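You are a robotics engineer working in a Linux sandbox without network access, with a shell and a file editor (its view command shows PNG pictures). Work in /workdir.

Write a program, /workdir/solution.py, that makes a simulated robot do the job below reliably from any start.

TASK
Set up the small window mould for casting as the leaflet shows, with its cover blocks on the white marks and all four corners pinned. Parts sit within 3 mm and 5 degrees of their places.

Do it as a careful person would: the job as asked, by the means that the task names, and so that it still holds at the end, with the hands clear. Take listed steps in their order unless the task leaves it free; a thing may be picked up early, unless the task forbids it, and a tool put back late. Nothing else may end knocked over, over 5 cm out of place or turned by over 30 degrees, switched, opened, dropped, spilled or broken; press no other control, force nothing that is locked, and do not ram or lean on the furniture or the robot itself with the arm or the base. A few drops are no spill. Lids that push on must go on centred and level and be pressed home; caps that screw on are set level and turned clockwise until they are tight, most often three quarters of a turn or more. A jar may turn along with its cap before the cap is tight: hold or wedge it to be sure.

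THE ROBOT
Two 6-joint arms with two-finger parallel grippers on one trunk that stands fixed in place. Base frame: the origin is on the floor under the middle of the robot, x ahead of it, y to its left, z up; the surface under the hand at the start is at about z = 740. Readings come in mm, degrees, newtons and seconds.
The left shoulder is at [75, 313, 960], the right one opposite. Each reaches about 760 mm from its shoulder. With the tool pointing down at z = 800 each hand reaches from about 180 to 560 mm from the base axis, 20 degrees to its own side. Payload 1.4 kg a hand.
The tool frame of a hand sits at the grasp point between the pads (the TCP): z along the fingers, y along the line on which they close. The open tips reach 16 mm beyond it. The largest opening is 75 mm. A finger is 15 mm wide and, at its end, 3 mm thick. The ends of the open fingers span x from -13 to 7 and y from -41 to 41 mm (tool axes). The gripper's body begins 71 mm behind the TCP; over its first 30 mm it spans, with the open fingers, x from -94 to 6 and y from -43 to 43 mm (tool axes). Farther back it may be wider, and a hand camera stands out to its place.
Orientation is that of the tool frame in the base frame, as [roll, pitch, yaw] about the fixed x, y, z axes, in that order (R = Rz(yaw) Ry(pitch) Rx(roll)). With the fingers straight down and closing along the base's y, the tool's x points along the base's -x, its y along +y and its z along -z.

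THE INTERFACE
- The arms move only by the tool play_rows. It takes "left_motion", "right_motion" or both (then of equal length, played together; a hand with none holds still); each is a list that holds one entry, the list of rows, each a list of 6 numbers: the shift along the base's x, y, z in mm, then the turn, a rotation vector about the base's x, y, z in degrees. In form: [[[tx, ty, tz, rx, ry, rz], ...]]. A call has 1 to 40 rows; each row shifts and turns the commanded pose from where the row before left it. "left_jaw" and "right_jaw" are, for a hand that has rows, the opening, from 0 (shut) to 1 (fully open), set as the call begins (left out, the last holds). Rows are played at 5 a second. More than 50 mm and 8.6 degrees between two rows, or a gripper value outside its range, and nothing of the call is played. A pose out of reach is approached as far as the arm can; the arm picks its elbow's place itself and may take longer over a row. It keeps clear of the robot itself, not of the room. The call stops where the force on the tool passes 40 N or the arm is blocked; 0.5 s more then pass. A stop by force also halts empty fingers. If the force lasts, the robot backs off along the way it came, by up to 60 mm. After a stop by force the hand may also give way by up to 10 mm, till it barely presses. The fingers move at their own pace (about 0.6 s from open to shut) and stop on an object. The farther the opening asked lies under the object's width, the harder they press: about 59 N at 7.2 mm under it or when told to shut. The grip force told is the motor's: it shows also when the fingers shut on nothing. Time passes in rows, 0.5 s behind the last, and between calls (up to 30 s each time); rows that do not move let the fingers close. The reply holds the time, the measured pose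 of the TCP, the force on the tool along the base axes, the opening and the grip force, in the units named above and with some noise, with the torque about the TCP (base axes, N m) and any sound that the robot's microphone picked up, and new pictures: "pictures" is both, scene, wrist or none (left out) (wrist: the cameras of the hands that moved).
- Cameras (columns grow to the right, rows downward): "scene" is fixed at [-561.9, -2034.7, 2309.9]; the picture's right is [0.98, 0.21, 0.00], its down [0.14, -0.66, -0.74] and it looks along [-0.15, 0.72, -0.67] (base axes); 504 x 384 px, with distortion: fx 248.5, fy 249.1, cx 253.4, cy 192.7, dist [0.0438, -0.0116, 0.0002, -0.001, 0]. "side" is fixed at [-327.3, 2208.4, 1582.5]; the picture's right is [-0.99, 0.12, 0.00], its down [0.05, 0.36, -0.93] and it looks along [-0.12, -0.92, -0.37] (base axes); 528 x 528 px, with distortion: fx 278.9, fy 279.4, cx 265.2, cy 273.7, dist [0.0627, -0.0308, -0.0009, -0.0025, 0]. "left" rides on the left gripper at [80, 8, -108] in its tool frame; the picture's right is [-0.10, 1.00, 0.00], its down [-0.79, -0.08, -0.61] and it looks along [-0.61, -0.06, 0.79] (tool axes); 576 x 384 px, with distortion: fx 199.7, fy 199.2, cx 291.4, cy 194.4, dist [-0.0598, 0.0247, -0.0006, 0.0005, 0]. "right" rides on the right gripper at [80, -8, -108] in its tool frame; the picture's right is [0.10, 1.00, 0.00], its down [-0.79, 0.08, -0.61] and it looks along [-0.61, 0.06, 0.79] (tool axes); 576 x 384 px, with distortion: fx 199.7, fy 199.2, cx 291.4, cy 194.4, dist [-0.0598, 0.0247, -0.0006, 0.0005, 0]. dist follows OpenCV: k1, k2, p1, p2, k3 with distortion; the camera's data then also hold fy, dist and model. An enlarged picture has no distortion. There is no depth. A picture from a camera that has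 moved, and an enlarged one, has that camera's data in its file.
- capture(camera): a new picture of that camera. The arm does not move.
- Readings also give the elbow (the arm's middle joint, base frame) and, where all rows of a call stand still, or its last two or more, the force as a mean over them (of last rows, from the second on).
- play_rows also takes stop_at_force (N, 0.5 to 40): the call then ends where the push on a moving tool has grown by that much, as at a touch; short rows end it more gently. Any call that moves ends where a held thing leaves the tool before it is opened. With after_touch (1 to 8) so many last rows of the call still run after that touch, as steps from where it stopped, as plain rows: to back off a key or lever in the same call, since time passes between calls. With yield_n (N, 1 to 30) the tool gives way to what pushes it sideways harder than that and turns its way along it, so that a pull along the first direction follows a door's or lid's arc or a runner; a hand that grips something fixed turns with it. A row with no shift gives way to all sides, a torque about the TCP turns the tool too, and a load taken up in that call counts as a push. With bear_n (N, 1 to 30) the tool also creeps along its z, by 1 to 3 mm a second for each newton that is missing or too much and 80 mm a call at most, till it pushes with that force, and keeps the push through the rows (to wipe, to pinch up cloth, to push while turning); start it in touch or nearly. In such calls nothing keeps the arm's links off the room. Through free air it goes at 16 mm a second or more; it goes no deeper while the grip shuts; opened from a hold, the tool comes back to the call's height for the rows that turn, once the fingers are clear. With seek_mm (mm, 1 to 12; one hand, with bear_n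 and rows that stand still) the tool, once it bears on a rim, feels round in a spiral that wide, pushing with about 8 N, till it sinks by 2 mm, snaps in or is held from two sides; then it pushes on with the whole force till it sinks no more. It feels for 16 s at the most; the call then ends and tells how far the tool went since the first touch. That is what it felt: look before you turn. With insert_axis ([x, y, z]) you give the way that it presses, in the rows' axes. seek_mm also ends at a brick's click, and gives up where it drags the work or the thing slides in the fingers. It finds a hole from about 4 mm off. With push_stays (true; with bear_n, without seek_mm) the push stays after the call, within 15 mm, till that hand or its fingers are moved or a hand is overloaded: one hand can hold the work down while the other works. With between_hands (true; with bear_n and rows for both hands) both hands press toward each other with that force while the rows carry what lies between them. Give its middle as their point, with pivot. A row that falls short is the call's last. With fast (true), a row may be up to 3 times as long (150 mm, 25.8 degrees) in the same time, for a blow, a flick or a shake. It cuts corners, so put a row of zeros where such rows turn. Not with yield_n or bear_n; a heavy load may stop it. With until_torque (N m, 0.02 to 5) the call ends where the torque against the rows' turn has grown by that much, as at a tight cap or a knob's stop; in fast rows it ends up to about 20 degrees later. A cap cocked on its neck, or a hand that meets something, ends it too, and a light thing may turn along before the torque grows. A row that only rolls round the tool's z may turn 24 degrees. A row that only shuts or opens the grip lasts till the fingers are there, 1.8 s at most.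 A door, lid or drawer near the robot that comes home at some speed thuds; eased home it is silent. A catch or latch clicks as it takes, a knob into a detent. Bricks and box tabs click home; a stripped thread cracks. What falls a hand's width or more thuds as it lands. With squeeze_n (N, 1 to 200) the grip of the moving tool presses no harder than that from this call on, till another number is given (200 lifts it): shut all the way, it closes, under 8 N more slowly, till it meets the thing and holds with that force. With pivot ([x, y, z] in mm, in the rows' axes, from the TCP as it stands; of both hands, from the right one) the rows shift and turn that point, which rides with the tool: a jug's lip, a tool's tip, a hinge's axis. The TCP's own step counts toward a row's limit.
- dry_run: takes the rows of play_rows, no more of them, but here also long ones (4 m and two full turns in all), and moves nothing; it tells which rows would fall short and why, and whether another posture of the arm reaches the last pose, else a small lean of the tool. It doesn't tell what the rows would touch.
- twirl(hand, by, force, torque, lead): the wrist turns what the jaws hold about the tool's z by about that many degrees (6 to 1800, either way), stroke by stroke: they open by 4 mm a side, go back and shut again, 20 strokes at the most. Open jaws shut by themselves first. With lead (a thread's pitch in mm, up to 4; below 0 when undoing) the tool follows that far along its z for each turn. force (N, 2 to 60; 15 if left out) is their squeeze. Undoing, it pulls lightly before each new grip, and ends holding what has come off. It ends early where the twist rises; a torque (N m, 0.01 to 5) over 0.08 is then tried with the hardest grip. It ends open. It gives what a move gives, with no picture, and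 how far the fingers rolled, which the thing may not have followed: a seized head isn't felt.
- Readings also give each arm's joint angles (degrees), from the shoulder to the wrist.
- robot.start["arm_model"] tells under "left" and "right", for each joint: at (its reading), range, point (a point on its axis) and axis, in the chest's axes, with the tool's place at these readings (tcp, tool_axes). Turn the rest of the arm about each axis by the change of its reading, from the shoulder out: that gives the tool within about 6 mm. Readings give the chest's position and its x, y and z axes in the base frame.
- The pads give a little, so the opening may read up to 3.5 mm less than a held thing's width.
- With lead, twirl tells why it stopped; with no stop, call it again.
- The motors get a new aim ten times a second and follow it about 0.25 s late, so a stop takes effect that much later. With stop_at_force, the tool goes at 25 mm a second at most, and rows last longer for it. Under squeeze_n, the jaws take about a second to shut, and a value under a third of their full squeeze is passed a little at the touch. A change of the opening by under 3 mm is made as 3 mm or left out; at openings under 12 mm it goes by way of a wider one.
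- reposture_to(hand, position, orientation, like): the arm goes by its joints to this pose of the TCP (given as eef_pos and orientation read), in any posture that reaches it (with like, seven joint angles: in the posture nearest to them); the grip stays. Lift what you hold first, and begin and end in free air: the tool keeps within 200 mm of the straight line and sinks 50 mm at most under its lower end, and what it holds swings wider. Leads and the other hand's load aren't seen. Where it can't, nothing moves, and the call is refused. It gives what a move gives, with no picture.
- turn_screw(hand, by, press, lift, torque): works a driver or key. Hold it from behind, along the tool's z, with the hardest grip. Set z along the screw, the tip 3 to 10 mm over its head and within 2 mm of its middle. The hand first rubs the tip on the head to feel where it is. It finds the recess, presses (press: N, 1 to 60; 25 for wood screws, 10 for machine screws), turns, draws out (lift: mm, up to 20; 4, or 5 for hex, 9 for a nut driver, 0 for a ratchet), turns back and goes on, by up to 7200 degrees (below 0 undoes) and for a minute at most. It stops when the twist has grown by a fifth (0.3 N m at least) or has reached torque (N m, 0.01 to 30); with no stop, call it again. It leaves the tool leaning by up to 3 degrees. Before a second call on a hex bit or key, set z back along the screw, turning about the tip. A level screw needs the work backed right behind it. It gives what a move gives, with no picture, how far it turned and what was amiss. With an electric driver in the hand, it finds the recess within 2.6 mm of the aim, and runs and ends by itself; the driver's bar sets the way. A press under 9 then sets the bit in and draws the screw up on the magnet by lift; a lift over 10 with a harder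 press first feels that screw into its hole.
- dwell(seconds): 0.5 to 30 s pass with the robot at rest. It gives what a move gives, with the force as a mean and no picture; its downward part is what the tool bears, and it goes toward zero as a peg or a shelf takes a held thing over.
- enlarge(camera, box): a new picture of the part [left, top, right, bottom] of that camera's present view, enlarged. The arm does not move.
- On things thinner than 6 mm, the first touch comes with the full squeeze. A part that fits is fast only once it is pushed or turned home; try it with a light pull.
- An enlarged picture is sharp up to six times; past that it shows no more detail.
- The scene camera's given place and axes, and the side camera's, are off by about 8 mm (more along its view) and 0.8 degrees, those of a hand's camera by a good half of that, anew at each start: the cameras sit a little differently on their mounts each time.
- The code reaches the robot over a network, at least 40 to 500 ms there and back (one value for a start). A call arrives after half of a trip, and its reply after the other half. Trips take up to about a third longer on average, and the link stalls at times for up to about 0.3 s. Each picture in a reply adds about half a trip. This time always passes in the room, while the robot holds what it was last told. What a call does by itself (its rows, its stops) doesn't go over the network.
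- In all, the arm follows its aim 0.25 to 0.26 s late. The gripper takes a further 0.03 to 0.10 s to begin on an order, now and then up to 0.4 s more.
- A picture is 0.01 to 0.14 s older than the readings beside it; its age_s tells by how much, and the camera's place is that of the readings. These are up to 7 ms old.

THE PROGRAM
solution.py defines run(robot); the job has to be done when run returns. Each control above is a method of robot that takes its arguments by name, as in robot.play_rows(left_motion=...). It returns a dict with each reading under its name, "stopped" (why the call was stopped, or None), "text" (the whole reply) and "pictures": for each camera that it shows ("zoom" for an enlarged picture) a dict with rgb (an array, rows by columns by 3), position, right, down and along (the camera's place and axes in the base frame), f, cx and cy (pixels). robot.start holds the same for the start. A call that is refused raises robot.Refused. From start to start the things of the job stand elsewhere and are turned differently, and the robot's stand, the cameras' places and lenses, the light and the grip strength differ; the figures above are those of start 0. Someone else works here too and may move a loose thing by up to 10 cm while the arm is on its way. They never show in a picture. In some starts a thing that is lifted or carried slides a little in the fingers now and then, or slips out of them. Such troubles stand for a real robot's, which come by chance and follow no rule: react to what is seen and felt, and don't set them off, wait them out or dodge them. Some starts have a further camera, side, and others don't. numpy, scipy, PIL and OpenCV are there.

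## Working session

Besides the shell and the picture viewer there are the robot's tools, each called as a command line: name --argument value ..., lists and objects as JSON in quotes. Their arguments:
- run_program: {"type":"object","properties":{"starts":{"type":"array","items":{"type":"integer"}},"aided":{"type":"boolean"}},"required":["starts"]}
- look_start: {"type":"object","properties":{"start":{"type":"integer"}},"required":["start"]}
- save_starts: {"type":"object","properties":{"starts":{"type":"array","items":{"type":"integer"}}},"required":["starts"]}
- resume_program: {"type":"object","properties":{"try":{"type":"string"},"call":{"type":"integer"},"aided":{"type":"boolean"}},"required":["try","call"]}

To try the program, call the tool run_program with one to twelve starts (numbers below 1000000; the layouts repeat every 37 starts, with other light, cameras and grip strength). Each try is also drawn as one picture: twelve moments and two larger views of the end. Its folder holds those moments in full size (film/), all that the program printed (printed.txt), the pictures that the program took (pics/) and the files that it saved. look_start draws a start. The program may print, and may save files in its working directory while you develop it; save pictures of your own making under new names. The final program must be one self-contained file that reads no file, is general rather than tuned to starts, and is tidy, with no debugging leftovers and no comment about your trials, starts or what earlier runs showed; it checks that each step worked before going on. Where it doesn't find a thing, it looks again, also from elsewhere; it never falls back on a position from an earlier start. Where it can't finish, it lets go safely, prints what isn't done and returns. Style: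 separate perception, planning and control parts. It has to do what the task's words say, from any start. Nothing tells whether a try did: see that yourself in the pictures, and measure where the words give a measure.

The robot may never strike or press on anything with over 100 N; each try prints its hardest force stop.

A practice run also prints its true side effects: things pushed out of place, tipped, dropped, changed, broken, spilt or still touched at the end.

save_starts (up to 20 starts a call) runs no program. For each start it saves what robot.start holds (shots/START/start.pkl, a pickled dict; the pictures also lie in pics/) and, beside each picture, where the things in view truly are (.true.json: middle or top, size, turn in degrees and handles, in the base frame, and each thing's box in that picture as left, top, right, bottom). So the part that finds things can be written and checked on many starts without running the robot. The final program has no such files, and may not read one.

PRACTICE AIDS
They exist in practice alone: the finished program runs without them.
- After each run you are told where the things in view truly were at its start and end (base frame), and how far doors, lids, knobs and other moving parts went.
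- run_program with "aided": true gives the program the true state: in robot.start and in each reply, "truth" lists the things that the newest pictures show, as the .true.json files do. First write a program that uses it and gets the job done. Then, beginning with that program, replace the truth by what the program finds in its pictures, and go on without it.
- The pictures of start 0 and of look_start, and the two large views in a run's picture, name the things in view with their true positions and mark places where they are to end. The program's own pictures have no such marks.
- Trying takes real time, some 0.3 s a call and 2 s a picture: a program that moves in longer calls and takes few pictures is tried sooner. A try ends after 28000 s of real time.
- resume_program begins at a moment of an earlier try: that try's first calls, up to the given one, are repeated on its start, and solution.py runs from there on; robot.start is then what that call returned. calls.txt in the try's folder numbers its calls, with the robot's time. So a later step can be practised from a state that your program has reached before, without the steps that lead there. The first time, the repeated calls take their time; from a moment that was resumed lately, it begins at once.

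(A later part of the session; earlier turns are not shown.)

```bash
cd /workdir && for s in 1 5 15 16 19 29 32; do echo "== $s"; grep -v "^STATE" runs/044_start$s/printed.txt | sort | uniq -c | sort -rn | head -6; done; cat src/d_arm.py
```

```text
== 1
      1 wall {'reposture_to': 1, 'nreposture_to': 3, 'play_rows': 708, 'nplay_rows': 387, 'play_rowsP': 125, 'nplay_rowsP': 121, 'enlarge': 51, 'nenlarge': 78}
      1 calls 589 t 1795.1 cpu 213 placed 10
      1 EXC RuntimeError('dev limit') ['run:2706', 'run:2583', 'finish:2568', 'work:2538']
      1 
== 5
      1 wall {'reposture_to': 1, 'nreposture_to': 3, 'play_rows': 264, 'nplay_rows': 166, 'play_rowsP': 85, 'nplay_rowsP': 93, 'enlarge': 8, 'nenlarge': 17}
      1 calls 279 t 949.4 cpu 172 placed 2
      1 EXC RuntimeError('dev limit') ['run:2706', 'run:2583', 'finish:2568', 'work:2538']
      1 
== 15
      1 wall {'reposture_to': 1, 'nreposture_to': 3, 'play_rows': 1295, 'nplay_rows': 674, 'play_rowsP': 200, 'nplay_rowsP': 210, 'enlarge': 74, 'nenlarge': 139}
      1 calls 1026 t 3141.8 cpu 366 placed 17
      1 EXC RuntimeError('dev limit') ['run:2706', 'run:2583', 'finish:2568', 'work:2538']
      1 
== 16
      1 wall {'reposture_to': 2, 'nreposture_to': 3, 'play_rows': 354, 'nplay_rows': 205, 'play_rowsP': 96, 'nplay_rowsP': 98, 'enlarge': 20, 'nenlarge': 36}
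      1 calls 342 t 1134.0 cpu 244 placed 3
      1 EXC RuntimeError('dev limit') ['run:2706', 'run:2583', 'finish:2568', 'work:2538']
      1 
== 19
      1 wall {'reposture_to': 1, 'nreposture_to': 2, 'play_rows': 1260, 'nplay_rows': 624, 'play_rowsP': 212, 'nplay_rowsP': 205, 'enlarge': 80, 'nenlarge': 118}
      1 calls 949 t 3113.6 cpu 263 placed 18
      1 EXC RuntimeError('dev limit') ['run:2706', 'run:2583', 'finish:2568', 'work:2538']
      1 
== 29
      1 wall {'reposture_to': 1, 'nreposture_to': 2, 'play_rows': 605, 'nplay_rows': 322, 'play_rowsP': 119, 'nplay_rowsP': 117, 'enlarge': 47, 'nenlarge': 74}
      1 calls 515 t 1549.3 cpu 177 placed 10
      1 EXC RuntimeError('dev limit') ['run:2706', 'run:2583', 'finish:2568', 'work:2538']
      1 
== 32
      1 wall {'reposture_to': 1, 'nreposture_to': 2, 'play_rows': 735, 'nplay_rows': 388, 'play_rowsP': 132, 'nplay_rowsP': 128, 'enlarge': 50, 'nenlarge': 80}
      1 calls 598 t 1808.7 cpu 200 placed 10
      1 EXC RuntimeError('dev limit') ['run:2706', 'run:2583', 'finish:2568', 'work:2538']
      1 
# ============================================================================ the arm's model

LINKS = (((60, -300, 960), 2), ((20, 0, 0), 1), ((0, 0, 264), 1), ((-60, 0, 245), 1), ((0, 0, 74), 0), ((0, 0, 0), 1))
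FLANGE = frame(rot('x', -90), (44, 166.3, 0))
LIMITS = np.array([(-145, 170), (-85, 115), (25, 172), (-86, 86), (4, 176), (-116, 116)], float)
LINK_MASSES = ((1, 1.47, (0, 0, 132)), (2, 1.0, (-55, 0, 122)), (3, 0.47, (-20, 0, 55)), (4, 0.4, (0, 0, 0)),
               (5, 0.9, (4, 76, 0)))
MIRROR = np.outer([1, -1, 1, 1], [1, -1, 1, 1])
SIDES = ('left', 'right')
UPPER_ARM, FOREARM, CRANK = 264.0, np.hypot(60, 245), np.degrees(np.arctan2(60, 245))
PARKED = np.array([-55, 5, 105, 70, 90, 0.0])


def link_frames(q):
    """The frames of the right arm's six links for joint angles q (any leading dimensions)."""
    cos, sin = np.cos(np.radians(q)), np.sin(np.radians(q))
    T, frames = np.eye(4), []
    for j, (place, axis) in enumerate(LINKS):
        A = np.empty(q.shape[:-1] + (4, 4))
        A[...] = frame(p=place)
        a, b = (axis + 1) % 3, (axis + 2) % 3
        A[..., a, a], A[..., b, b], A[..., b, a], A[..., a, b] = cos[..., j], cos[..., j], sin[..., j], -sin[..., j]
        T = T @ A
        frames.append(T)
    return frames


def sided(side, T):
    """The left arm is the mirror image of the right one."""
    return T * MIRROR if side == 'left' else T


def forward(side, q):
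    return sided(side, link_frames(q)[-1] @ FLANGE)


def span_of(q):
    """The line from the shoulder to the wrist in the arm's plane, as the complex number up + i * out."""
    return UPPER_ARM * np.exp(1j * np.radians(q[..., 1])) + FOREARM * np.exp(1j * np.radians(q[..., 1] + q[..., 2] - CRANK))


def with_span(q, span):
    """The joint angles, elbow up, that give this span and leave the tool's turn as it is; NaN where the arm is too short."""
    with np.errstate(invalid='ignore'):
        bend = np.arccos((np.abs(span) ** 2 - UPPER_ARM ** 2 - FOREARM ** 2) / (2 * UPPER_ARM * FOREARM))
        q2, q3 = np.angle(span / (UPPER_ARM + FOREARM * np.exp(1j * bend)), deg=True), np.degrees(bend) + CRANK
    return np.stack([q[..., 0], q2, q3, q[..., 1:4].sum(-1) - q2 - q3, q[..., 4], q[..., 5]], -1)


def backward(side, T):
    """Joint angles, elbow up, for tool poses; NaN where the arm is too short."""
    T = sided(side, T)
    wrist = T[..., :3, 3] - 44 * T[..., :3, 0] - 166.3 * T[..., :3, 2] - LINKS[0][0]
    q1 = np.arctan2(wrist[..., 1], wrist[..., 0])
    (xx, xy, xz), (zx, zy, zz) = ((np.cos(q1) * v[..., 0] + np.sin(q1) * v[..., 1],
                                   np.cos(q1) * v[..., 1] - np.sin(q1) * v[..., 0], v[..., 2])
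                                  for v in (T[..., 0], T[..., 2]))
    q5 = np.arccos(np.clip(zy, -1, 1))
    pitch = np.arctan2(zx, zz) % (2 * np.pi)
    q6 = np.arctan2(np.sin(q5) * xy - np.cos(q5) * (np.sin(pitch) * xx + np.cos(pitch) * xz),
                    np.cos(pitch) * xx - np.sin(pitch) * xz)
    out = np.hypot(wrist[..., 0], wrist[..., 1]) - 20 - 74 * np.sin(pitch)
    up = wrist[..., 2] - 74 * np.cos(pitch)
    return with_span(np.degrees(np.stack([q1, 0 * q1, 0 * q1, pitch, q5, q6], -1)), up + 1j * out)


def slack(q):
    """How many degrees the joints are from their nearest limit; very negative if out of reach."""
    return np.nan_to_num(np.minimum(q - LIMITS[:, 0], LIMITS[:, 1] - q), nan=-99).min(-1)


def gravity_torques(q, masses):
    """N m on each joint from masses given as (link, kg, place on that link)."""
    frames = link_frames(q)
    torques, moment, carried = np.zeros(q.shape), 0.0, 0.0
    for j in range(5, 0, -1):
        for _, mass, place in (entry for entry in masses if entry[0] == j):
            moment, carried = moment + mass * (frames[j][..., :2, :3] @ place + frames[j][..., :2, 3]), carried + mass
        arm, axis = moment - carried * frames[j][..., :2, 3], frames[j][..., :2, LINKS[j][1]]
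        torques[..., j] = 0.00981 * (axis[..., 1] * arm[..., 0] - axis[..., 0] * arm[..., 1])
    return torques


class ArmModel:
    """Where an arm's tool and camera truly are in the mould's frame, learnt from pictures of the mould.

    The unknowns: the shoulder's place, each joint's zero, flex under torque and gain, the camera's seat.

    In the middle of the workspace the readings are right all the same, because the tool is offset to make up
    for those errors. The joints make that offset to first order only, so a stretched arm falls short.
    """

    MEAN = np.r_[0, 0, -2.5, 0, -0.85, 0, 0, 0.8, 0, 0, 0, 0, 0, 0.03, 0.03, 0.38, 0.5, 0.3, -0.1, 0.1, 0, 0, -0.1, 0, np.zeros(6)]
    SPREAD = np.r_[30, 30, 5, 0.4, 0.5, 5, 0.3, 0.6, 1.0, 2.8, 2.2, 4.5, 0.01, 0.06, 0.1, 0.3, 0.5, 0.5,
                   0.15, 0.35, 0.25, 0.35, 0.3, 0.12, 3.5, 3.5, 5.5, 0.35, 0.4, 0.45]
    PLAY = np.array([0.08, 0.05, 0.05, 0.1, 0.15, 0.15])
    MID_ANGLES, MID_TORQUES = np.array([0, 40, 80, 50, 90, 0]), np.array([0, 9, 6, 0.3, 0, 0])
    MIDDLE = backward('right', frame(np.diag([-1.0, 1, -1]), (440, -300, 880)))
    DAMPING = 1.2

    def __init__(self, side, camera_seat):
        self.side, self.nominal_seat = side, camera_seat
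        self.shoulder = sided(side, frame(p=LINKS[0][0]))
        self.robot_place = np.eye(4)
        self.x, self.cov = self.MEAN.copy(), np.diag(self.SPREAD ** 2)
        self.sightings, self.offset = [], np.zeros(3)

    def _stand(self, place):
        return self.robot_place @ self.shoulder @ twist(place) @ inv(self.shoulder)

    def _strains(self, q, load):
        """What each joint's zero, flex and gain are multiplied by."""
        torques = gravity_torques(q, LINK_MASSES) + load - self.MID_TORQUES
        return np.stack([np.ones(q.shape), torques, (q - self.MID_ANGLES) / 50], -2)

    def _bend(self, q, load):
        return (self._strains(q, load) * self.x[6:24].reshape(3, 6)).sum(-2)

    def _stretch(self, q):
        """The span, the room u that it has to grow, and the number K for which the arm falls short by K / u."""
        span, bearing = span_of(q), np.radians(q[..., 0])
        level = self.offset[0] * np.cos(bearing) + self.offset[1] * np.sin(bearing)
        along = (span.real * self.offset[2] + span.imag * level) / np.abs(span)
        return span, UPPER_ARM + FOREARM + self.DAMPING - np.abs(span), np.maximum(along * (along + 2 * self.DAMPING), 0) / 4

    def _true_joints(self, q, load):
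        q = q + self._bend(q, load)
        span, room, K = self._stretch(q)
        return with_span(q, span * (1 - K / room / np.abs(span)))

    def _bent_joints(self, T):
        """The readings for tool pose T, with the joints' own errors still in them."""
        q = backward(self.side, inv(self.stand) @ T)
        span, room, K = self._stretch(q)
        with np.errstate(invalid='ignore'):
            return with_span(q, span * (1 + (room - np.sqrt(room ** 2 - 4 * K)) / 2 / np.abs(span)))

    @property
    def stand(self):
        """The robot's base frame in the mould's frame."""
        return self._stand(self.x[:6])

    @property
    def shoulder_place(self):
        return carry(self.stand, self.shoulder[:3, 3])

    @property
    def seat(self):
        """The camera's pose in the tool's frame."""
        return self.nominal_seat @ twist(self.x[24:])

    def anchor(self):
        """A point in the middle of the workspace, where the readings err the least: as read, and in the world."""
        return forward(self.side, self.MIDDLE)[:3, 3], self.tool(self.MIDDLE)[:3, 3]

    def tool(self, q, load=0.0):
        return self.stand @ forward(self.side, self._true_joints(q, load))

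    def camera(self, q, load=0.0):
        return self.tool(q, load) @ self.seat

    def joints(self, T, load=0.0):
        """The joint readings at which the tool truly has pose T."""
        bent = self._bent_joints(T)
        return bent - self._bend(bent - self._bend(bent, load), load)

    def rough_joints(self, T):
        return self._bent_joints(T) - self.x[6:12]

    def slack(self, q):
        """How many degrees the joints are from a limit, or the elbow from where stretching it gains no more reach."""
        straightest = CRANK + 7.1 * np.sqrt(np.maximum(np.sqrt(self._stretch(q)[2]) - self.DAMPING, 0))
        return np.fmin(slack(q), q[..., 2] - straightest)

    def _slopes(self, q, load):
        """How the camera moves, as a twist in its own frame, with each of the unknowns."""
        steps, stand, seat = 0.01 * np.eye(6), self.stand, self.seat
        bent = (q + self._bend(q, load))[..., None, :]
        arm = forward(self.side, bent)
        moves = inv(stand @ arm @ seat) @ np.concatenate([
            np.array([self._stand(self.x[:6] + d) for d in steps]) @ arm @ seat,
            stand @ forward(self.side, bent + steps) @ seat,
            stand @ arm @ np.array([self.nominal_seat @ twist(self.x[24:] + d) for d in steps])], -3)
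        J = untwist(moves.reshape(-1, 4, 4)).reshape(q.shape[:-1] + (18, 6)).swapaxes(-1, -2) / 0.01
        by_joints = J[..., None, 6:12] * self._strains(q, load)[..., None, :, :]
        return np.concatenate([J[..., :6], by_joints.reshape(q.shape[:-1] + (6, 18)), J[..., 12:]], -1)

    def _play(self, q, slopes):
        """The covariance of what the model leaves unexplained."""
        J, outward = slopes[:, 6:12] * self.PLAY, unit(slopes[:, 7:10] @ (1, -2, 1))
        _, room, K = self._stretch(q)
        J = np.c_[J, outward * (5 + 0.15 * K) / room]
        return J @ J.T + np.diag([0.2, 0.2, 0.2, 0.04, 0.04, 0.04]) ** 2

    def camera_spread(self, q):
        """Covariance of the camera's pose, as a twist in its own frame."""
        J = self._slopes(q, 0.0)
        return J @ self.cov @ J.T + self._play(q, J)

    def learn(self, q, load, camera, cov):
        """Takes in a camera pose that was measured against the mould."""
        root = inv(np.linalg.cholesky(cov + self._play(q, self._slopes(q, load))))
        self.sightings.append((q, load + np.zeros(6), camera, root))
        self.refit()

    def refit(self):
        qs, loads, cameras, roots = (np.array(column) for column in zip(*self.sightings))
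        for _ in range(4 if len(qs) < 6 else 2):
            miss = (roots @ untwist(inv(self.camera(qs, loads)) @ cameras)[..., None])[..., 0]
            weight = np.ones(len(qs)) if len(qs) < 6 else 1 / np.sqrt(1 + np.minimum((miss ** 2).sum(1), 400) / 20)
            J = (weight[:, None, None] * (roots @ self._slopes(qs, loads))).reshape(-1, len(self.x))
            self.cov = inv(J.T @ J + np.diag(self.SPREAD ** -2))
            pull = (self.MEAN - self.x) / self.SPREAD ** 2
            self.x = self.x + self.cov @ (J.T @ (weight[:, None] * miss).ravel() + pull)
            erring = self.MIDDLE + self._bend(self.MIDDLE, 0.0) * (0, 0, 1, 1, 1, 1)
            self.offset = (forward('right', self.MIDDLE) - forward('right', erring))[:3, 3]
```

```bash
cd /workdir && cat src/i_plan.py src/c_parts.py
```

```text
# ============================================================================ planning: grasps and moves

Move = collections.namedtuple('Move', 'risk hand thing grasp start end entry goal onward', defaults=[None])
Move.__doc__ = """A hand takes a thing from pose start to pose end, which it first meets at the height `entry`.

If there is an onward Move, the end is in the air and the other hand takes over there.
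"""
Stand = collections.namedtuple('Stand', 'pose entry goal risks symmetry')
Stand.__doc__ = """A pose in which a thing is or could be, and for each hand and grasp its risk and the symmetry to use."""

LEAD = 35.0         # the empty hand comes and goes this far along its fingers
HOVER = 12.0        # a held thing is measured this high above where it first meets the mould
MOVE_RISK = 3.0     # what any move counts, on the scale of the risks below
TIP_CORNERS = np.array([(6, 0, 15.5, 1), (-6.5, 0, 15.5, 1)])
HAND_CORNERS = np.array([(x, y, z, 1) for x, wide, z in ((-94, 43, -68), (-92, 43, -52), (102, 10, -113)) for y in (wide, -wide)])


def clears(kind, grasp):
    """Whether the open hand stays clear of the thing itself."""
    balls = hand_balls(grasp.width + JAW_PLAY)
    return (kind.shape.distance(carry(grasp.tool, balls[:, :3])) - balls[:, 3]).min() > 2


@functools.cache
def usable_grasps(kind):
    return [grasp for grasp in kind.grasps if clears(kind, grasp)]


def tip_heights(tools, widths):
    """The height of the lowest corner of the open fingertips."""
    return (tools[..., 2, :] @ TIP_CORNERS.T).min(-1) - np.abs(tools[..., 2, 1]) * (widths / 2 + 2.5)


def tool_risks(hand, room, kg, tools, widths, rise, slop=0.0):
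    """The risk of bringing the hand to each tool pose, opened for the width, and lifting a load from there.

    A fingertip may just brush the table, and other things by `slop` mm.
    Without a room, this is a quick and hopeful estimate from the arm's reach.
    """
    lowest = np.minimum(tip_heights(tools, widths) + 2, (tools[:, 2] @ HAND_CORNERS.T).min(1)) - TABLE
    index, risks = np.flatnonzero((tools[:, 2, 2] < -0.35) & (lowest > 1)), np.full(len(tools), np.inf)
    tools, widths, tight = tools[index], widths[index], np.exp(-lowest[index] / 1.8)
    spare = hand.model.slack(hand.model.rough_joints(tools)) + 1
    for poses in (tools, tools @ shift(z=-LEAD), moved(tools, rise * Z)) if room else ():
        for width in np.unique(widths):
            some = np.flatnonzero((spare > 1.5) & (tight < 0.65) & (widths == width))
            if len(some):
                qs = hand.model.joints(poses[some])
                sag = gravity_torques(qs, [(5, kg, FLANGE[:3, 3])]) / hand.STIFFNESS
                spare[some] = np.minimum.reduce([spare[some], hand.model.slack(qs), slack(qs - sag) + 1])
                balls = hand_balls(width + JAW_PLAY)
                gaps = room.gaps(poses[some], balls, cap=12, floor=False) + slop
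                tight[some] += np.exp(-np.maximum(np.minimum(gaps, body_gaps(hand.side, qs - sag, balls, 12)), 0) / 1.8)
    risk = 4 * tight + 3 * np.exp(-np.maximum(spare, 0) / 3) + 1 + tools[:, 2, 2]
    risks[index] = np.where((spare > 1.5) & (tight < 0.65), risk, np.inf)
    return risks


def nips(thing, hand, room, slop, count=20):
    """The best rough grasps of a small thing where it lies: askew, with tilted jaws, or by its near edge."""
    kind, grasps, tools = thing.kind, [], []
    corners, middle = carry(thing.pose, kind.painted.corners), carry(thing.pose, kind.middle)
    heading = np.degrees(np.arctan2(*(middle - hand.model.shoulder_place)[1::-1]))
    for yaw, lean, spin, short in itertools.product((0, 9, -9, 20, -20, 40, -40, 65, -65, 90, -90), (0, 20, 38, 48, 53, 56, 58, 60, 62),
                                                    (0, 15, -15, 30, -30, 42, -42, 55, -55), (0, 3, 6)):
        R = tool_turn(heading + yaw, lean) @ rot('z', spin)
        across = (corners - middle) @ R[:, 1]
        width = 2 * round(np.ptp(across) / 2)
        tool = frame(R, middle + R[:, 1] * (across.min() + across.max()) / 2) @ shift(0.5, 0, -12.5 - short)
        raised = max(corners[:, 2].min() - tip_heights(tool, width), 0)
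        tools.append(shift(z=raised) @ tool)
        grasps.append(Grasp(inv(thing.pose) @ tools[-1], width, True, 3.5 + width / 10 + short / 2.5 + raised / 2 + 3 * abs(R[2, 1])))
    risks = tool_risks(hand, room, kind.kg, np.array(tools), np.array([grasp.width for grasp in grasps]), HOVER, slop)
    order = np.argsort(risks + [grasp.cost for grasp in grasps])[:np.isfinite(risks).sum()]
    return list(itertools.islice((grasps[i] for i in order if clears(kind, grasps[i])), count))


def free_places(kind, rest, room, is_bare, rng, count):
    """Random poses in which a thing could be set down to rest so, on the bench or on the mould's plate."""
    size = 40 * count
    places = np.c_[rng.uniform((-130 if kind.small else -190, -520), (370, 520), (size, 2)), np.zeros(size)]
    yaws = np.where(rng.uniform(size=size) < 0.5, rng.uniform(0, 360, size), 90 * rng.integers(4, size=size))
    rest = shift(*-carry(rest, kind.centre)[:2]) @ rest
    poses = np.array([flat(*place, yaw) @ rest for place, yaw in zip(places, yaws)])
    feet = (poses[:, :2, :3] @ kind.outline.T + poses[:, :2, 3:]).transpose(0, 2, 1)
    on_plate = (np.abs(feet) < PLATE - 4).all((1, 2))
    poses[~on_plate, 2, 3] += TABLE
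    free = room.gaps(moved(poses, 12 * Z), held_balls(kind, IDENTITY), cap=13) > 11.5
    return poses[free & (on_plate | (is_bare(feet).mean(1) > 0.8))][:count]


def entry_of(thing):
    """How far a thing has to rise to come clear of what it rests in."""
    if is_standing_pin(thing):
        return PIN.entry
    in_mould = any(norm(thing.centre - carry(goal, thing.kind.centre)) < 20 for goal in thing.kind.goals)
    return thing.kind.entry if in_mould else 6.0


def obstacle_over(thing, others, lowest):
    """One of the others that the thing would meet on rising straight up, from `lowest` mm above its pose on."""
    for rise, other in itertools.product(np.arange(lowest, entry_of(thing) + HOVER, 6), others):
        if other is not thing and other.centre[2] > thing.centre[2] + lowest - 25 * (lowest == 0):
            least = 5 if lowest == 0 and other.goal is None else 0.5
            if distances_between(Thing(thing.kind, shift(z=rise) @ thing.pose), other).min() < least:
                return other
    return None


class Transport:
    """The ways in which the hands could take one thing from where it is to other Stands.

    Grasps like those of the shunned Moves count as riskier.
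    """

    def __init__(self, scout, thing, shunned=(), slop=0, nipping=False, grasps=None):
        self.scout, self.thing, self.hands, self.slop = scout, thing, scout.hands, slop
        self.rooms = [scout.room(hand, thing, PARKED) for hand in self.hands]
        self.grasps = grasps or usable_grasps(thing.kind) + [
            grasp for hand, room in zip(self.hands, self.rooms) if nipping for grasp in nips(thing, hand, room, slop)]
        self.tools, self.widths, self.rough, costs = (np.array(column) for column in zip(*self.grasps))
        self.costs = np.tile(MOVE_RISK + costs, (2, 1))
        for move in (move for move in shunned if move.thing.kind is thing.kind):
            alike = norm(self.tools[:, :3, :3] - move.grasp.tool[:3, :3], axis=(1, 2)) < 0.3
            self.costs[self.hands.index(move.hand)] += 0.3 + 1.2 * alike
        self.start = self.stand(thing.pose, entry_of(thing))

    @property
    def awkwardness(self):
        """The least risk of picking the thing up."""
        return (self.start.risks + self.costs).min() - MOVE_RISK

    def stand(self, pose, entry, goal=None, chosen=True, rooms=None):
        kind = self.thing.kind
        tools = pose @ kind.symmetries[:, None] @ self.tools
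        risks = np.full((2, *tools.shape[:2]), np.inf)
        chosen = np.broadcast_to(chosen & ~(self.rough & (goal is not None)), self.costs.shape)
        for row, some, hand, room in zip(risks, chosen, self.hands, rooms or self.rooms):
            found = tool_risks(hand, room, kind.kg, tools[:, some].reshape(-1, 4, 4), np.tile(self.widths[some], len(tools)),
                               entry + HOVER, self.slop * (pose is self.thing.pose))
            row[:, some] = found.reshape(len(tools), -1)
        return Stand(pose, entry, goal, risks.min(1), risks.argmin(1))

    def move(self, start, end):
        """The least risky Move from Stand to Stand."""
        risks = start.risks + end.risks + self.costs
        h, g = np.unravel_index(np.argmin(risks), risks.shape)
        poses = (stand.pose @ self.thing.kind.symmetries[stand.symmetry[h, g]] for stand in (start, end))
        return Move(risks[h, g], self.hands[h], self.thing, self.grasps[g], *poses, end.entry, end.goal)

    def by_way_of(self, spots, start, end, chosen, direct):
        """The first Move on the safest way from Stand to Stand, on which the thing may be set down at spots and taken anew.

        Spots are rated hopefully until they come to lie on the best way. Returns None if there is no way.
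        """
        stands = [self.stand(*spot, chosen=chosen, rooms=(None, None)) for spot in spots] + [end]
        risks = np.array([stand.risks for stand in stands])
        toll = np.array([norm(pose[:2, 3]) / 400 + (entry == 0) for pose, entry in spots])
        unchecked, last = np.r_[np.ones(len(spots), bool), False], len(spots)
        for count in range(200 if spots else 0):
            left = np.r_[np.full(last, np.inf), 0]
            for _ in range(4):
                onward = (risks + left[:, None, None]).min(0) + self.costs
                left[:-1] = (risks[:-1] + onward).min((1, 2)) + toll + unchecked[:-1] * count / 8
            totals = (start.risks + self.costs + risks).min((1, 2)) + left
            chain = [np.argmin(totals if direct else totals[:-1])]
            if not np.isfinite(totals[chain[0]]):
                return None
            while chain[-1] != last:
                chain.append(np.argmin((risks[chain[-1]] + self.costs + risks).min((1, 2)) + left))
            if not unchecked[chain].any():
                return self.move(start, stands[chain[0]])._replace(risk=totals[chain[0]])
            for k in (k for k in chain if unchecked[k]):
                stands[k] = self.stand(*spots[k], chosen=chosen)
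                risks[k], unchecked[k] = stands[k].risks, False
        return None

    def roundabout(self, start, goal, direct=True, aside=False):
        """The first Move on a way to the goal that leads over other places, or None. `aside` keeps these off the plate."""
        kind, scout, end = self.thing.kind, self.scout, self.stand(goal, self.thing.kind.entry, goal)
        if np.isinf(start.risks.min() + end.risks.min()):
            return None
        spots = [(other, kind.entry) for other in scout.open_goals(kind) if other is not goal and kind.shape.endless and not aside]
        for rests, chosen in ((kind.rests[:1], np.isfinite(start.risks) | np.isfinite(end.risks)), (kind.rests, True)):
            for rest in rests:
                places = free_places(kind, rest, self.rooms[0], scout.is_bare, scout.rng, 500 // len(rests))
                spots += [(pose, 0.0) for pose in places if not aside or (np.abs(pose[:2, 3]) > PLATE).any()]
            move = self.by_way_of(spots, start, end, chosen, direct and not aside)
            if move:
                return move
        return None

    def handover(self, goal):
        """A Move in which one hand lifts and turns a toppled thing, for the other to take it and stand it up; or None."""
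        rng, kind, offers = self.scout.rng, self.thing.kind, []
        for place, yaw, roll in rng.uniform(((-90, -90, 140), (0, 0, 0), (20, 20, 20)), ((120, 90, 220), (360,) * 3, (70,) * 3), (600, 3, 3)):
            pose = frame(rot('z', yaw[0]) @ rot('x', roll[0]), place)
            air = self.stand(pose, 0.0, rooms=(None, None))
            giving, taking = (self.start.risks + air.risks + self.costs).min(1), (air.risks + self.costs)[:, ~self.rough].min(1)
            offers += [(giving[h] + taking[1 - h], h, pose) for h in (0, 1)]
        for risk, h, pose in sorted(offers, key=lambda offer: offer[0])[:12]:
            giver, gives = self.hands[h], (np.arange(2) == h)[:, None]
            lift = self.move(self.start, self.stand(pose, 0.0, chosen=gives))
            if np.isfinite(lift.risk):
                beside = self.scout.room(self.hands[1 - h], self.thing, giver.model.joints(lift.end @ lift.grasp.tool))
                air = self.stand(pose, 0.0, chosen=~gives & ~self.rough, rooms=(beside, beside))
                onward = self.roundabout(air, goal, direct=False)
                if onward:
                    return lift._replace(onward=onward)
        return None


class Planner:
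    """Chooses the next Move in the room that a Scout keeps."""

    def __init__(self, scout):
        self.scout, self.shunned = scout, []

    def next_move(self, kind, only=None):
        """A Move towards filling the goals of a kind, or None. What is in the way is taken away first.

        Only if nothing else helps may the fingers brush what lies beside the thing.
        """
        goals, loose = self.scout.open_goals(kind), [t for t in self.scout.all_of(kind) if t.goal is None]
        others = [t for t in self.scout.things if t.kind in STEPS and (t.goal is None or STEPS.index(t.kind) > STEPS.index(kind))]
        blocking = [t for t in (obstacle_over(Thing(kind, goal), others, 0) for goal in goals) if t]
        uncovered = [t for t in loose if obstacle_over(t, others, 3) is None]
        due = [t for t in loose if t is only] or blocking or [t for t in loose if any(t.bound_for is goal for goal in goals)]
        thing = (due or uncovered or loose)[0]
        for _ in range(3):
            cover = obstacle_over(thing, others, 3)
            thing, due = (cover, [cover]) if cover else (thing, due)
        free = [goal for goal in goals if obstacle_over(Thing(kind, goal), [t for t in others if t is not thing], 0) is None]
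        for slop in (0, 3, 7):
            if thing.kind is not kind or not free:
                move = self.detour(thing, thing.kind.goals[0] if thing.goal is None else thing.goal, slop, aside=True)
            else:
                move = (due and self.towards([thing], [goal for goal in free if goal is thing.bound_for], slop)
                        or due and self.towards([thing], free, slop) or self.towards(uncovered, free, slop))
            if move:
                return move
        return None

    def towards(self, things, goals, slop):
        """The next Move that one of the things makes towards one of the goals: the hardest goal first, if all can be filled."""
        easy, options = 2 * MOVE_RISK + 2, []
        for thing in things if goals else ():
            ways = Transport(self.scout, thing, self.shunned, slop)
            options.append([(ways.move(ways.start, ways.stand(goal, thing.kind.entry, goal)), ways.awkwardness) for goal in goals])
        direct = [min(column, key=lambda option: (min(option[0].risk, easy), option[1]))[0] for column in zip(*options)]
        for move in sorted(direct, key=lambda move: move.risk * (1 if len(things) < len(goals) else -1)):
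            best = move if move.risk <= easy else self.detour(move.thing, move.goal, slop)
            if best:
                move.thing.bound_for = move.goal
                return best
        return None

    def detour(self, thing, goal, slop, aside=False):
        """The first Move on any way to the goal, or None."""
        ways = Transport(self.scout, thing, self.shunned, slop)
        if thing.kind.small and not is_standing_pin(thing) and ways.awkwardness > 6:
            ways = Transport(self.scout, thing, self.shunned, slop, nipping=True)
        toppled = thing.kind in (LONG_WALL, SHORT_WALL) and lean_of(thing.pose) > 20
        return ways.roundabout(ways.start, goal, aside=aside) or (ways.handover(goal) if toppled else None)

    def retreat(self, hand, width, origin):
        """A Move that rids the hand of what it holds, best at the pose `origin` if that is given; or None."""
        scout, thing, kind = self.scout, hand.held, hand.held.kind
        ways = Transport(scout, thing, grasps=[Grasp(inv(hand.grip), width, True, 0)])
        spots = [] if origin is None else [(-3, origin, entry_of(Thing(kind, origin)))]
        for rest in kind.lies:
            spots += [(0, pose, 0.0) for pose in free_places(kind, rest, ways.rooms[0], scout.is_bare, scout.rng, 150)]
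        h, moves = scout.hands.index(hand), []
        chosen = (np.arange(2) == h)[:, None]
        hopes = [toll + ways.stand(pose, entry, None, chosen, (None, None)).risks.min() + norm(pose[:3, 3] - thing.centre) / 300
                 for toll, pose, entry in spots]
        for i in np.argsort(hopes)[:30]:
            _, pose, entry = spots[i]
            end = ways.stand(pose, entry, None, chosen)
            pose = pose @ kind.symmetries[end.symmetry[h, 0]]
            moves.append(Move(hopes[i] + end.risks.min(), hand, thing, ways.grasps[0], thing.pose, pose, entry, None))
        return min((move for move in moves if np.isfinite(move.risk)), key=lambda move: move.risk, default=None)


def drift(thing, point):
    """How far, sideways, a part in the mould has a point of it from where its goal would have it."""
    return (carry(thing.pose @ inv(thing.goal), point) - point) * (1, 1, 0)


def way_in(move, things):
    """The poses through which a held thing goes down into its place, from the one at which it is measured.

    Long walls lean on their dowels from inside, which leaves the most room between them. A short wall
    has a millimetre to spare, so it dips one end in first and feels along to the long wall with it.
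    """
    kind, end = move.thing.kind, move.end
    walls = {k: [t for t in things if t.kind is k and t.goal is not None] for k in (LONG_WALL, SHORT_WALL)}
    top = shift(z=move.entry + HOVER)
    if move.goal is None:
        return np.array([top @ end, end])
    if kind is LONG_WALL:
        return np.array([top @ end, shift(z=6) @ end, end @ shift(y=1.2)])
    if kind is SHORT_WALL:
        end = shift(*np.mean([drift(wall, end[:3, 3]) for wall in walls[LONG_WALL]], axis=0)) @ end
        dips = [(-3, 65, 3), (-3, 50, 3), (1.5, 50, 3), (2.5, 50, 3), (2, 44, 0.5), (0, 38, 0), (0, 0, 0)]
        return np.array([end @ frame(rot('y', tilt), (x, 0, z)) for x, z, tilt in dips])
    if kind is PIN:
        wall = min(walls[SHORT_WALL], key=lambda wall: norm(wall.centre - end[:3, 3]))
        end = shift(*drift(wall, end[:3, 3])) @ end
    return np.array([top @ end, end])

def mirrored(solids, axes='xy'):
    flips = itertools.product(*[(1, -1) if axis in axes else (1,) for axis in 'xyz'])
    return [solid * flip for flip in flips for solid in solids]


def turns(axis, count):
    return [frame(rot(axis, 360 * i / count)) for i in range(count)]


Grasp = collections.namedtuple('Grasp', 'tool width rough cost')
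Grasp.__doc__ = """The tool's pose in a thing's frame and the thing's width there. A rough grasp may turn the thing in the jaws."""
JAW_PLAY = 9.0
LEVEL = np.eye(3)


def pinches(point, across, down, width, depths, cost=0.0, leans=range(-54, 55, 6), rough=False):
    """Grasps that close along `across` on a point, which lies `depth` from the TCP towards the fingertips.

    A shallower hold costs more.
    """
    upright = np.c_[np.cross(across, down), across, down]
    return [Grasp(frame(upright @ rot('y', lean), point) @ shift(0.5, 0, -depth), width, rough, cost + depth / 10)
            for lean, depth in itertools.product(leans, depths)]


class Kind:
    """What is known beforehand about one kind of thing.

    rests are its poses on a level surface at z = 0, the usual one first; after a fall it may be in one of `lies`.
    stored is its pose in its holder. painted is the part of its shape that has its colour and on which it rests.
    goals are its places in the mould; from `entry` above them it first meets the mould, and `press` N seat it.
    colour is (hue, hue's half width, least and most saturation) against the bench's wood, see Shot.tint.
    """

    def __init__(self, name, shape, hull=None, kg=0.0, centre=(0, 0, 0), symmetries=(IDENTITY,), rests=(LEVEL,), falls=(),
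                 stored=(), grasps=(), goals=(), entry=0.0, press=0.0, squeeze=200, colour=None, painted=None):
        self.name, self.shape, self.kg, self.centre, self.colour = name, shape, kg, np.array(centre, float), colour
        self.boxes = np.array([(solid.min(0), solid.max(0)) for solid in hull or shape.solids])
        self.symmetries, self.stored, self.painted = np.array(symmetries), list(stored), painted or shape
        self.lies = [frame(R, (0, 0, -(self.painted.corners @ R[2]).min())) for R in (*rests, *falls)]
        self.rests = self.lies[:len(rests)]
        self.middle = (self.painted.corners.min(0) + self.painted.corners.max(0)) / 2
        self.grasps, self.goals, self.entry, self.press, self.squeeze = list(grasps), list(goals), entry, press, squeeze
        self.radius = norm(shape.corners - self.centre, axis=1).max()
        self.small = self.radius < 50
        self.axes = np.eye(3) if len(symmetries) < 24 else np.eye(3)[[np.ptp(shape.corners, axis=0).argmax()]]
        self.outline = shape.points[np.unique((shape.points / max(self.radius / 12, 4)).round(), axis=0, return_index=True)[1]]


class Thing:
    """A thing in the room; `goal` is the place in the mould that it is in, `bound_for` one that it is on its way to."""

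    def __init__(self, kind, pose):
        self.kind, self.pose, self.goal, self.bound_for = kind, pose, None, None

    @property
    def centre(self):
        return carry(self.pose, self.kind.centre)

    @property
    def features(self):
        """Groups of points that tell best where the thing is: all of a small one, else its two ends."""
        points = self.kind.outline
        ends = [points] if self.kind.small else [points[side * points[:, 0] > points[:, 0].max() - 32] for side in (1, -1)]
        return [carry(self.pose, group) for group in ends]

    def misfit(self, pose):
        """By how many mm and degrees the thing is off a pose."""
        kind = self.kind
        cosines = ((kind.axes @ (pose @ kind.symmetries)[:, :3, :3].transpose(0, 2, 1)) * (kind.axes @ self.pose[:3, :3].T)).sum(2)
        off = carry(inv(pose), self.centre) - kind.centre
        return norm(off * (1, 0.5 if kind.shape.endless else 1, 0.6)), np.degrees(np.arccos(np.clip(cosines.min(1).max(), -1, 1)))


def mould_kind():
    """The pallet with its core. Its frame, on the plate's top with x away from the robot, is the world frame."""
    plate, ends = box(-149.8, 149.8, -184.8, 184.8, -4.6, 0), mirrored([box(-72.5, 72.5, 107.1, 110, 0, 31.9)], 'y')
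    notches = (-66, -22, 22, 66)
    lefts = [[(-110, 19.3), (-110, 31.9)]] + [[(y + 6.5, 19.3), (y + 6.5, 28.9), (y + 8.5, 31.9)] for y in notches]
    rights = [[(y - 6.5, 19.3), (y - 6.5, 28.9), (y - 8.5, 31.9)] for y in notches] + [[(110, 19.3), (110, 31.9)]]
    sides = [box(69.5, 72.5, -110, 110, 0, 19.3)] + [prism(a + b, 69.5, 72.5) for a, b in zip(lefts, rights)]
    post = np.vstack([box(59, 69, 96.5, 106.5, 0, 36), box(59, 65, 96.5, 102.5, 44, 44)[::2]])
    studs = mirrored([post, lathe(127.5, 110, [(0, 3.5), (11, 3.5), (16, 1.4)])])
    marks = [(x, y, 0.1) + np.array([(1, 1, 0), (1, -1, 0), (-1, -1, 0), (-1, 1, 0)]) * (16.1, 13.1, 0) for x, y in MARKS]
    return Kind('mould', Shape([plate] + ends + mirrored(sides, 'x') + studs, marks, spacing=1.5),
                hull=[plate] + ends + mirrored([box(69.5, 72.5, -110, 110, 0, 31.9)], 'x') + studs)


def round_bar(length, radius):
    return Shape([lathe(0, 0, [(-length / 2, radius), (length / 2, radius)])[:, [2, 0, 1]]], swell=0.3, endless=True)


X, Y, Z = np.eye(3)
TABLE, PLATE = -5.0, np.array([150, 185])
MARKS = np.array([(92.5, 100), (92.5, -100), (-92.5, -100), (-92.5, 100)])
MOULD = mould_kind()
TOPPLED = [rot('x', roll) for roll in (90, -90, 30, 60, -45)]

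BLOCK = Kind(
    'cover block', Shape(mirrored([prism([(14, 0), (0, 0), (13, 17), (7, 17), (0, 8.9)], -10, 10)], 'y')),
    hull=[box(-10, 10, -14, 14, 0, 17)], kg=0.02, centre=(0, 0, 8), symmetries=turns('z', 2),
    rests=[LEVEL, rot('y', 90), rot('x', -93.4), rot('x', 180)],
    grasps=[grasp for z in (8, 11) for y, across, width in ((0, X, 20), (8, X, 20), (-8, X, 20), (0, Y, 27))
            for grasp in pinches((0, y, z), across, -Z, width, (11.5, 13.5), abs(y) / 10)]
    + [grasp for y in (12, -12) for grasp in pinches((0, y, 12.5), X, -Z, 20, (13.5,), 1.6)]
    + [grasp for across, width in ((X, 20), (Y, 27))
       for grasp in pinches((0, 0, 8.5), across, Z, width, (12.5,), 0.5, range(-120, 121, 6))],
    goals=[flat(x, y, 0, 90) for x, y in MARKS], squeeze=20, colour=(139, 28, 0.035, 0.2))
ROD = Kind(
    'ribbed rod', round_bar(270, 2.8), kg=0.06, symmetries=[a @ b for a in turns('z', 2) for b in turns('x', 24)],
    stored=[shift(z=19)], grasps=pinches((0, 0, 0), Y, -Z, 6, (9, 12, 14)),
    goals=[flat(x, 0, 13.5, 90) for x in (92.5, -92.5)], entry=6.5, colour=(-25, 16, 0.08, 0.5))
BAR = Kind(
    'grille bar', round_bar(200, 6), kg=0.178, symmetries=ROD.symmetries,
    stored=[shift(z=22)], grasps=pinches((0, 0, 0), Y, -Z, 12, (8, 12, 14)),
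    goals=[flat(0, y, 25.4) for y in (66, 22, -22, -66)], entry=12.5, colour=(130, 22, 0.055, 0.3))
FRAME = Kind(
    'core frame', Shape(mirrored([box(-110, 110, 69.5, 72.5, 0, 18)], 'y') + mirrored([box(107, 110, -72.5, 72.5, 0, 18)], 'x')
                        + [box(-7.5, 7.5, -72.5, 72.5, 2.5, 18)]),
    kg=0.43, centre=(0, 0, 10.5), symmetries=turns('z', 2),
    grasps=[grasp for y in (0, 22, -22, 44, -44) for grasp in pinches((0, y, 14.5), X, -Z, 15, (5, 9, 12), abs(y) / 20)]
    + [grasp for x in (-22, 22) for grasp in pinches((x, 71, 11), Y, -Z, 3, (7,), 3, rough=True)],
    goals=[flat(0, 0, 31.9, 90)], entry=12.5, press=2, colour=(-86, 15, 0.11, 9))
BY_THE_FOOT = [grasp for across in (Z, -Z) for grasp in pinches((0, 16, 1.5), across, -Y, 3, (7, 11), 1, rough=True)]
LONG_WALL = Kind(
    'long wall', Shape([box(-176, 176, 0, 3, 0, 50), box(-176, 176, 0, 25, 0, 3)] + mirrored([box(151.3, 176, 0, 27, 47, 50)], 'x'),
                       bores=[(1, 110, 15, 0, 3, 4.4), (1, -110, 15, 0, 3, 4.4), (2, 164, 15, 47, 50, 4.7), (3, -164, 15, 47, 50, 4.7)]),
    kg=0.6, centre=(0, 5.7, 19), falls=TOPPLED,
    grasps=[grasp for across in (Y, -Y) for grasp in pinches((0, 1.5, 41), across, -Z, 3, (2, 8, 12))] + BY_THE_FOOT,
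    goals=[flat(112.5, 0, 0, -90), flat(-112.5, 0, 0, 90)], entry=16, press=2, colour=(125, 15, 0.16, 9))
SHORT_WALL = Kind(
    'short wall', Shape([box(-139.5, 139.5, 0, 26, 50, 53), box(-112, 112, 0, 3, 0, 50), box(-111, 111, 0, 26, 0, 3)],
                        bores=[(0, 127.5, 14, 50, 53, 4.6), (0, -127.5, 14, 50, 53, 4.6)]),
    kg=0.5, centre=(0, 7.8, 28), falls=TOPPLED,
    grasps=[grasp for across in (Y, -Y) for grasp in pinches((0, 13, 51.5), across, -Z, 26, (2, 6, 10))] + BY_THE_FOOT,
    goals=[flat(0, 150, 0, 0), flat(0, -150, 0, 180)], entry=50, press=2, colour=(-161, 18, 0.08, 9))
PIN_HEAD = lathe(0, 0, [(29.5, 8.85), (45.7, 8.85)])
PIN_LEANS = (8, 24, 36, 40, 44, 48, 52, 56, 62, 70, 80, 90, 100, 110, 118, 124, 130, 135, 140)
PIN = Kind(
    'corner pin', Shape([PIN_HEAD, lathe(0, 0, [(0, 1.45), (8, 4), (29.5, 4)])], swell=0.3),
    kg=0.03, centre=(0, 0, 33), symmetries=turns('z', 24),
    rests=[rot('y', 90), rot('y', 180)], falls=[LEVEL], stored=[shift(z=4.5)],
    grasps=pinches((0, 0, 39.5), Y, -Z, 18, (12, 14.7), leans=[sign * lean for sign in (1, -1) for lean in PIN_LEANS])
    + [grasp for across in (Z, -Z) for grasp in pinches((0, 0, 22.85), across, X, 46, (11,), 3, rough=True)],
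    goals=[flat(x, y, 23.5) for x in (127.5, -127.5) for y in (164, -164)], entry=29.5, press=7, squeeze=40,
    colour=(0, 11, 0.16, 9), painted=Shape([PIN_HEAD]))
STEPS = (BLOCK, ROD, BAR, FRAME, LONG_WALL, SHORT_WALL, PIN)

RACK = Kind('bar rest', Shape(mirrored([box(62, 78, -110, 110, 0, 16)], 'x')),
            hull=mirrored([box(62, 78, -110, 110, 0, 23)], 'x') + [box(-62, 62, -84, 84, 0, 6)],
            centre=(0, 0, 8), symmetries=turns('z', 2), colour=(-56, 15, 0.06, 0.45))
PIN_BLOCK = Kind('pin block', Shape([box(-42, 42, -42, 42, 0, 34)]), centre=(0, 0, 17), symmetries=turns('z', 4),
                 colour=(-60, 18, 0.06, 0.5))
TRUNK = Kind('trunk', Shape([box(-160, 160, -435, 435, 797, 858)], spacing=3),
             hull=[box(-160, 160, -435, 435, 797, 858), box(-70, 20, -50, 50, 858, 1500)]
             + mirrored([box(22, 98, 262, 338, 858, 915), box(10, 110, 250, 350, 915, 1000)], 'y'))
BENCH_BACK = Kind('back of the bench', Shape([box(388, 700, -175, 700, TABLE, 270), box(335, 700, -620, -280, TABLE, 46)], spacing=50))
```

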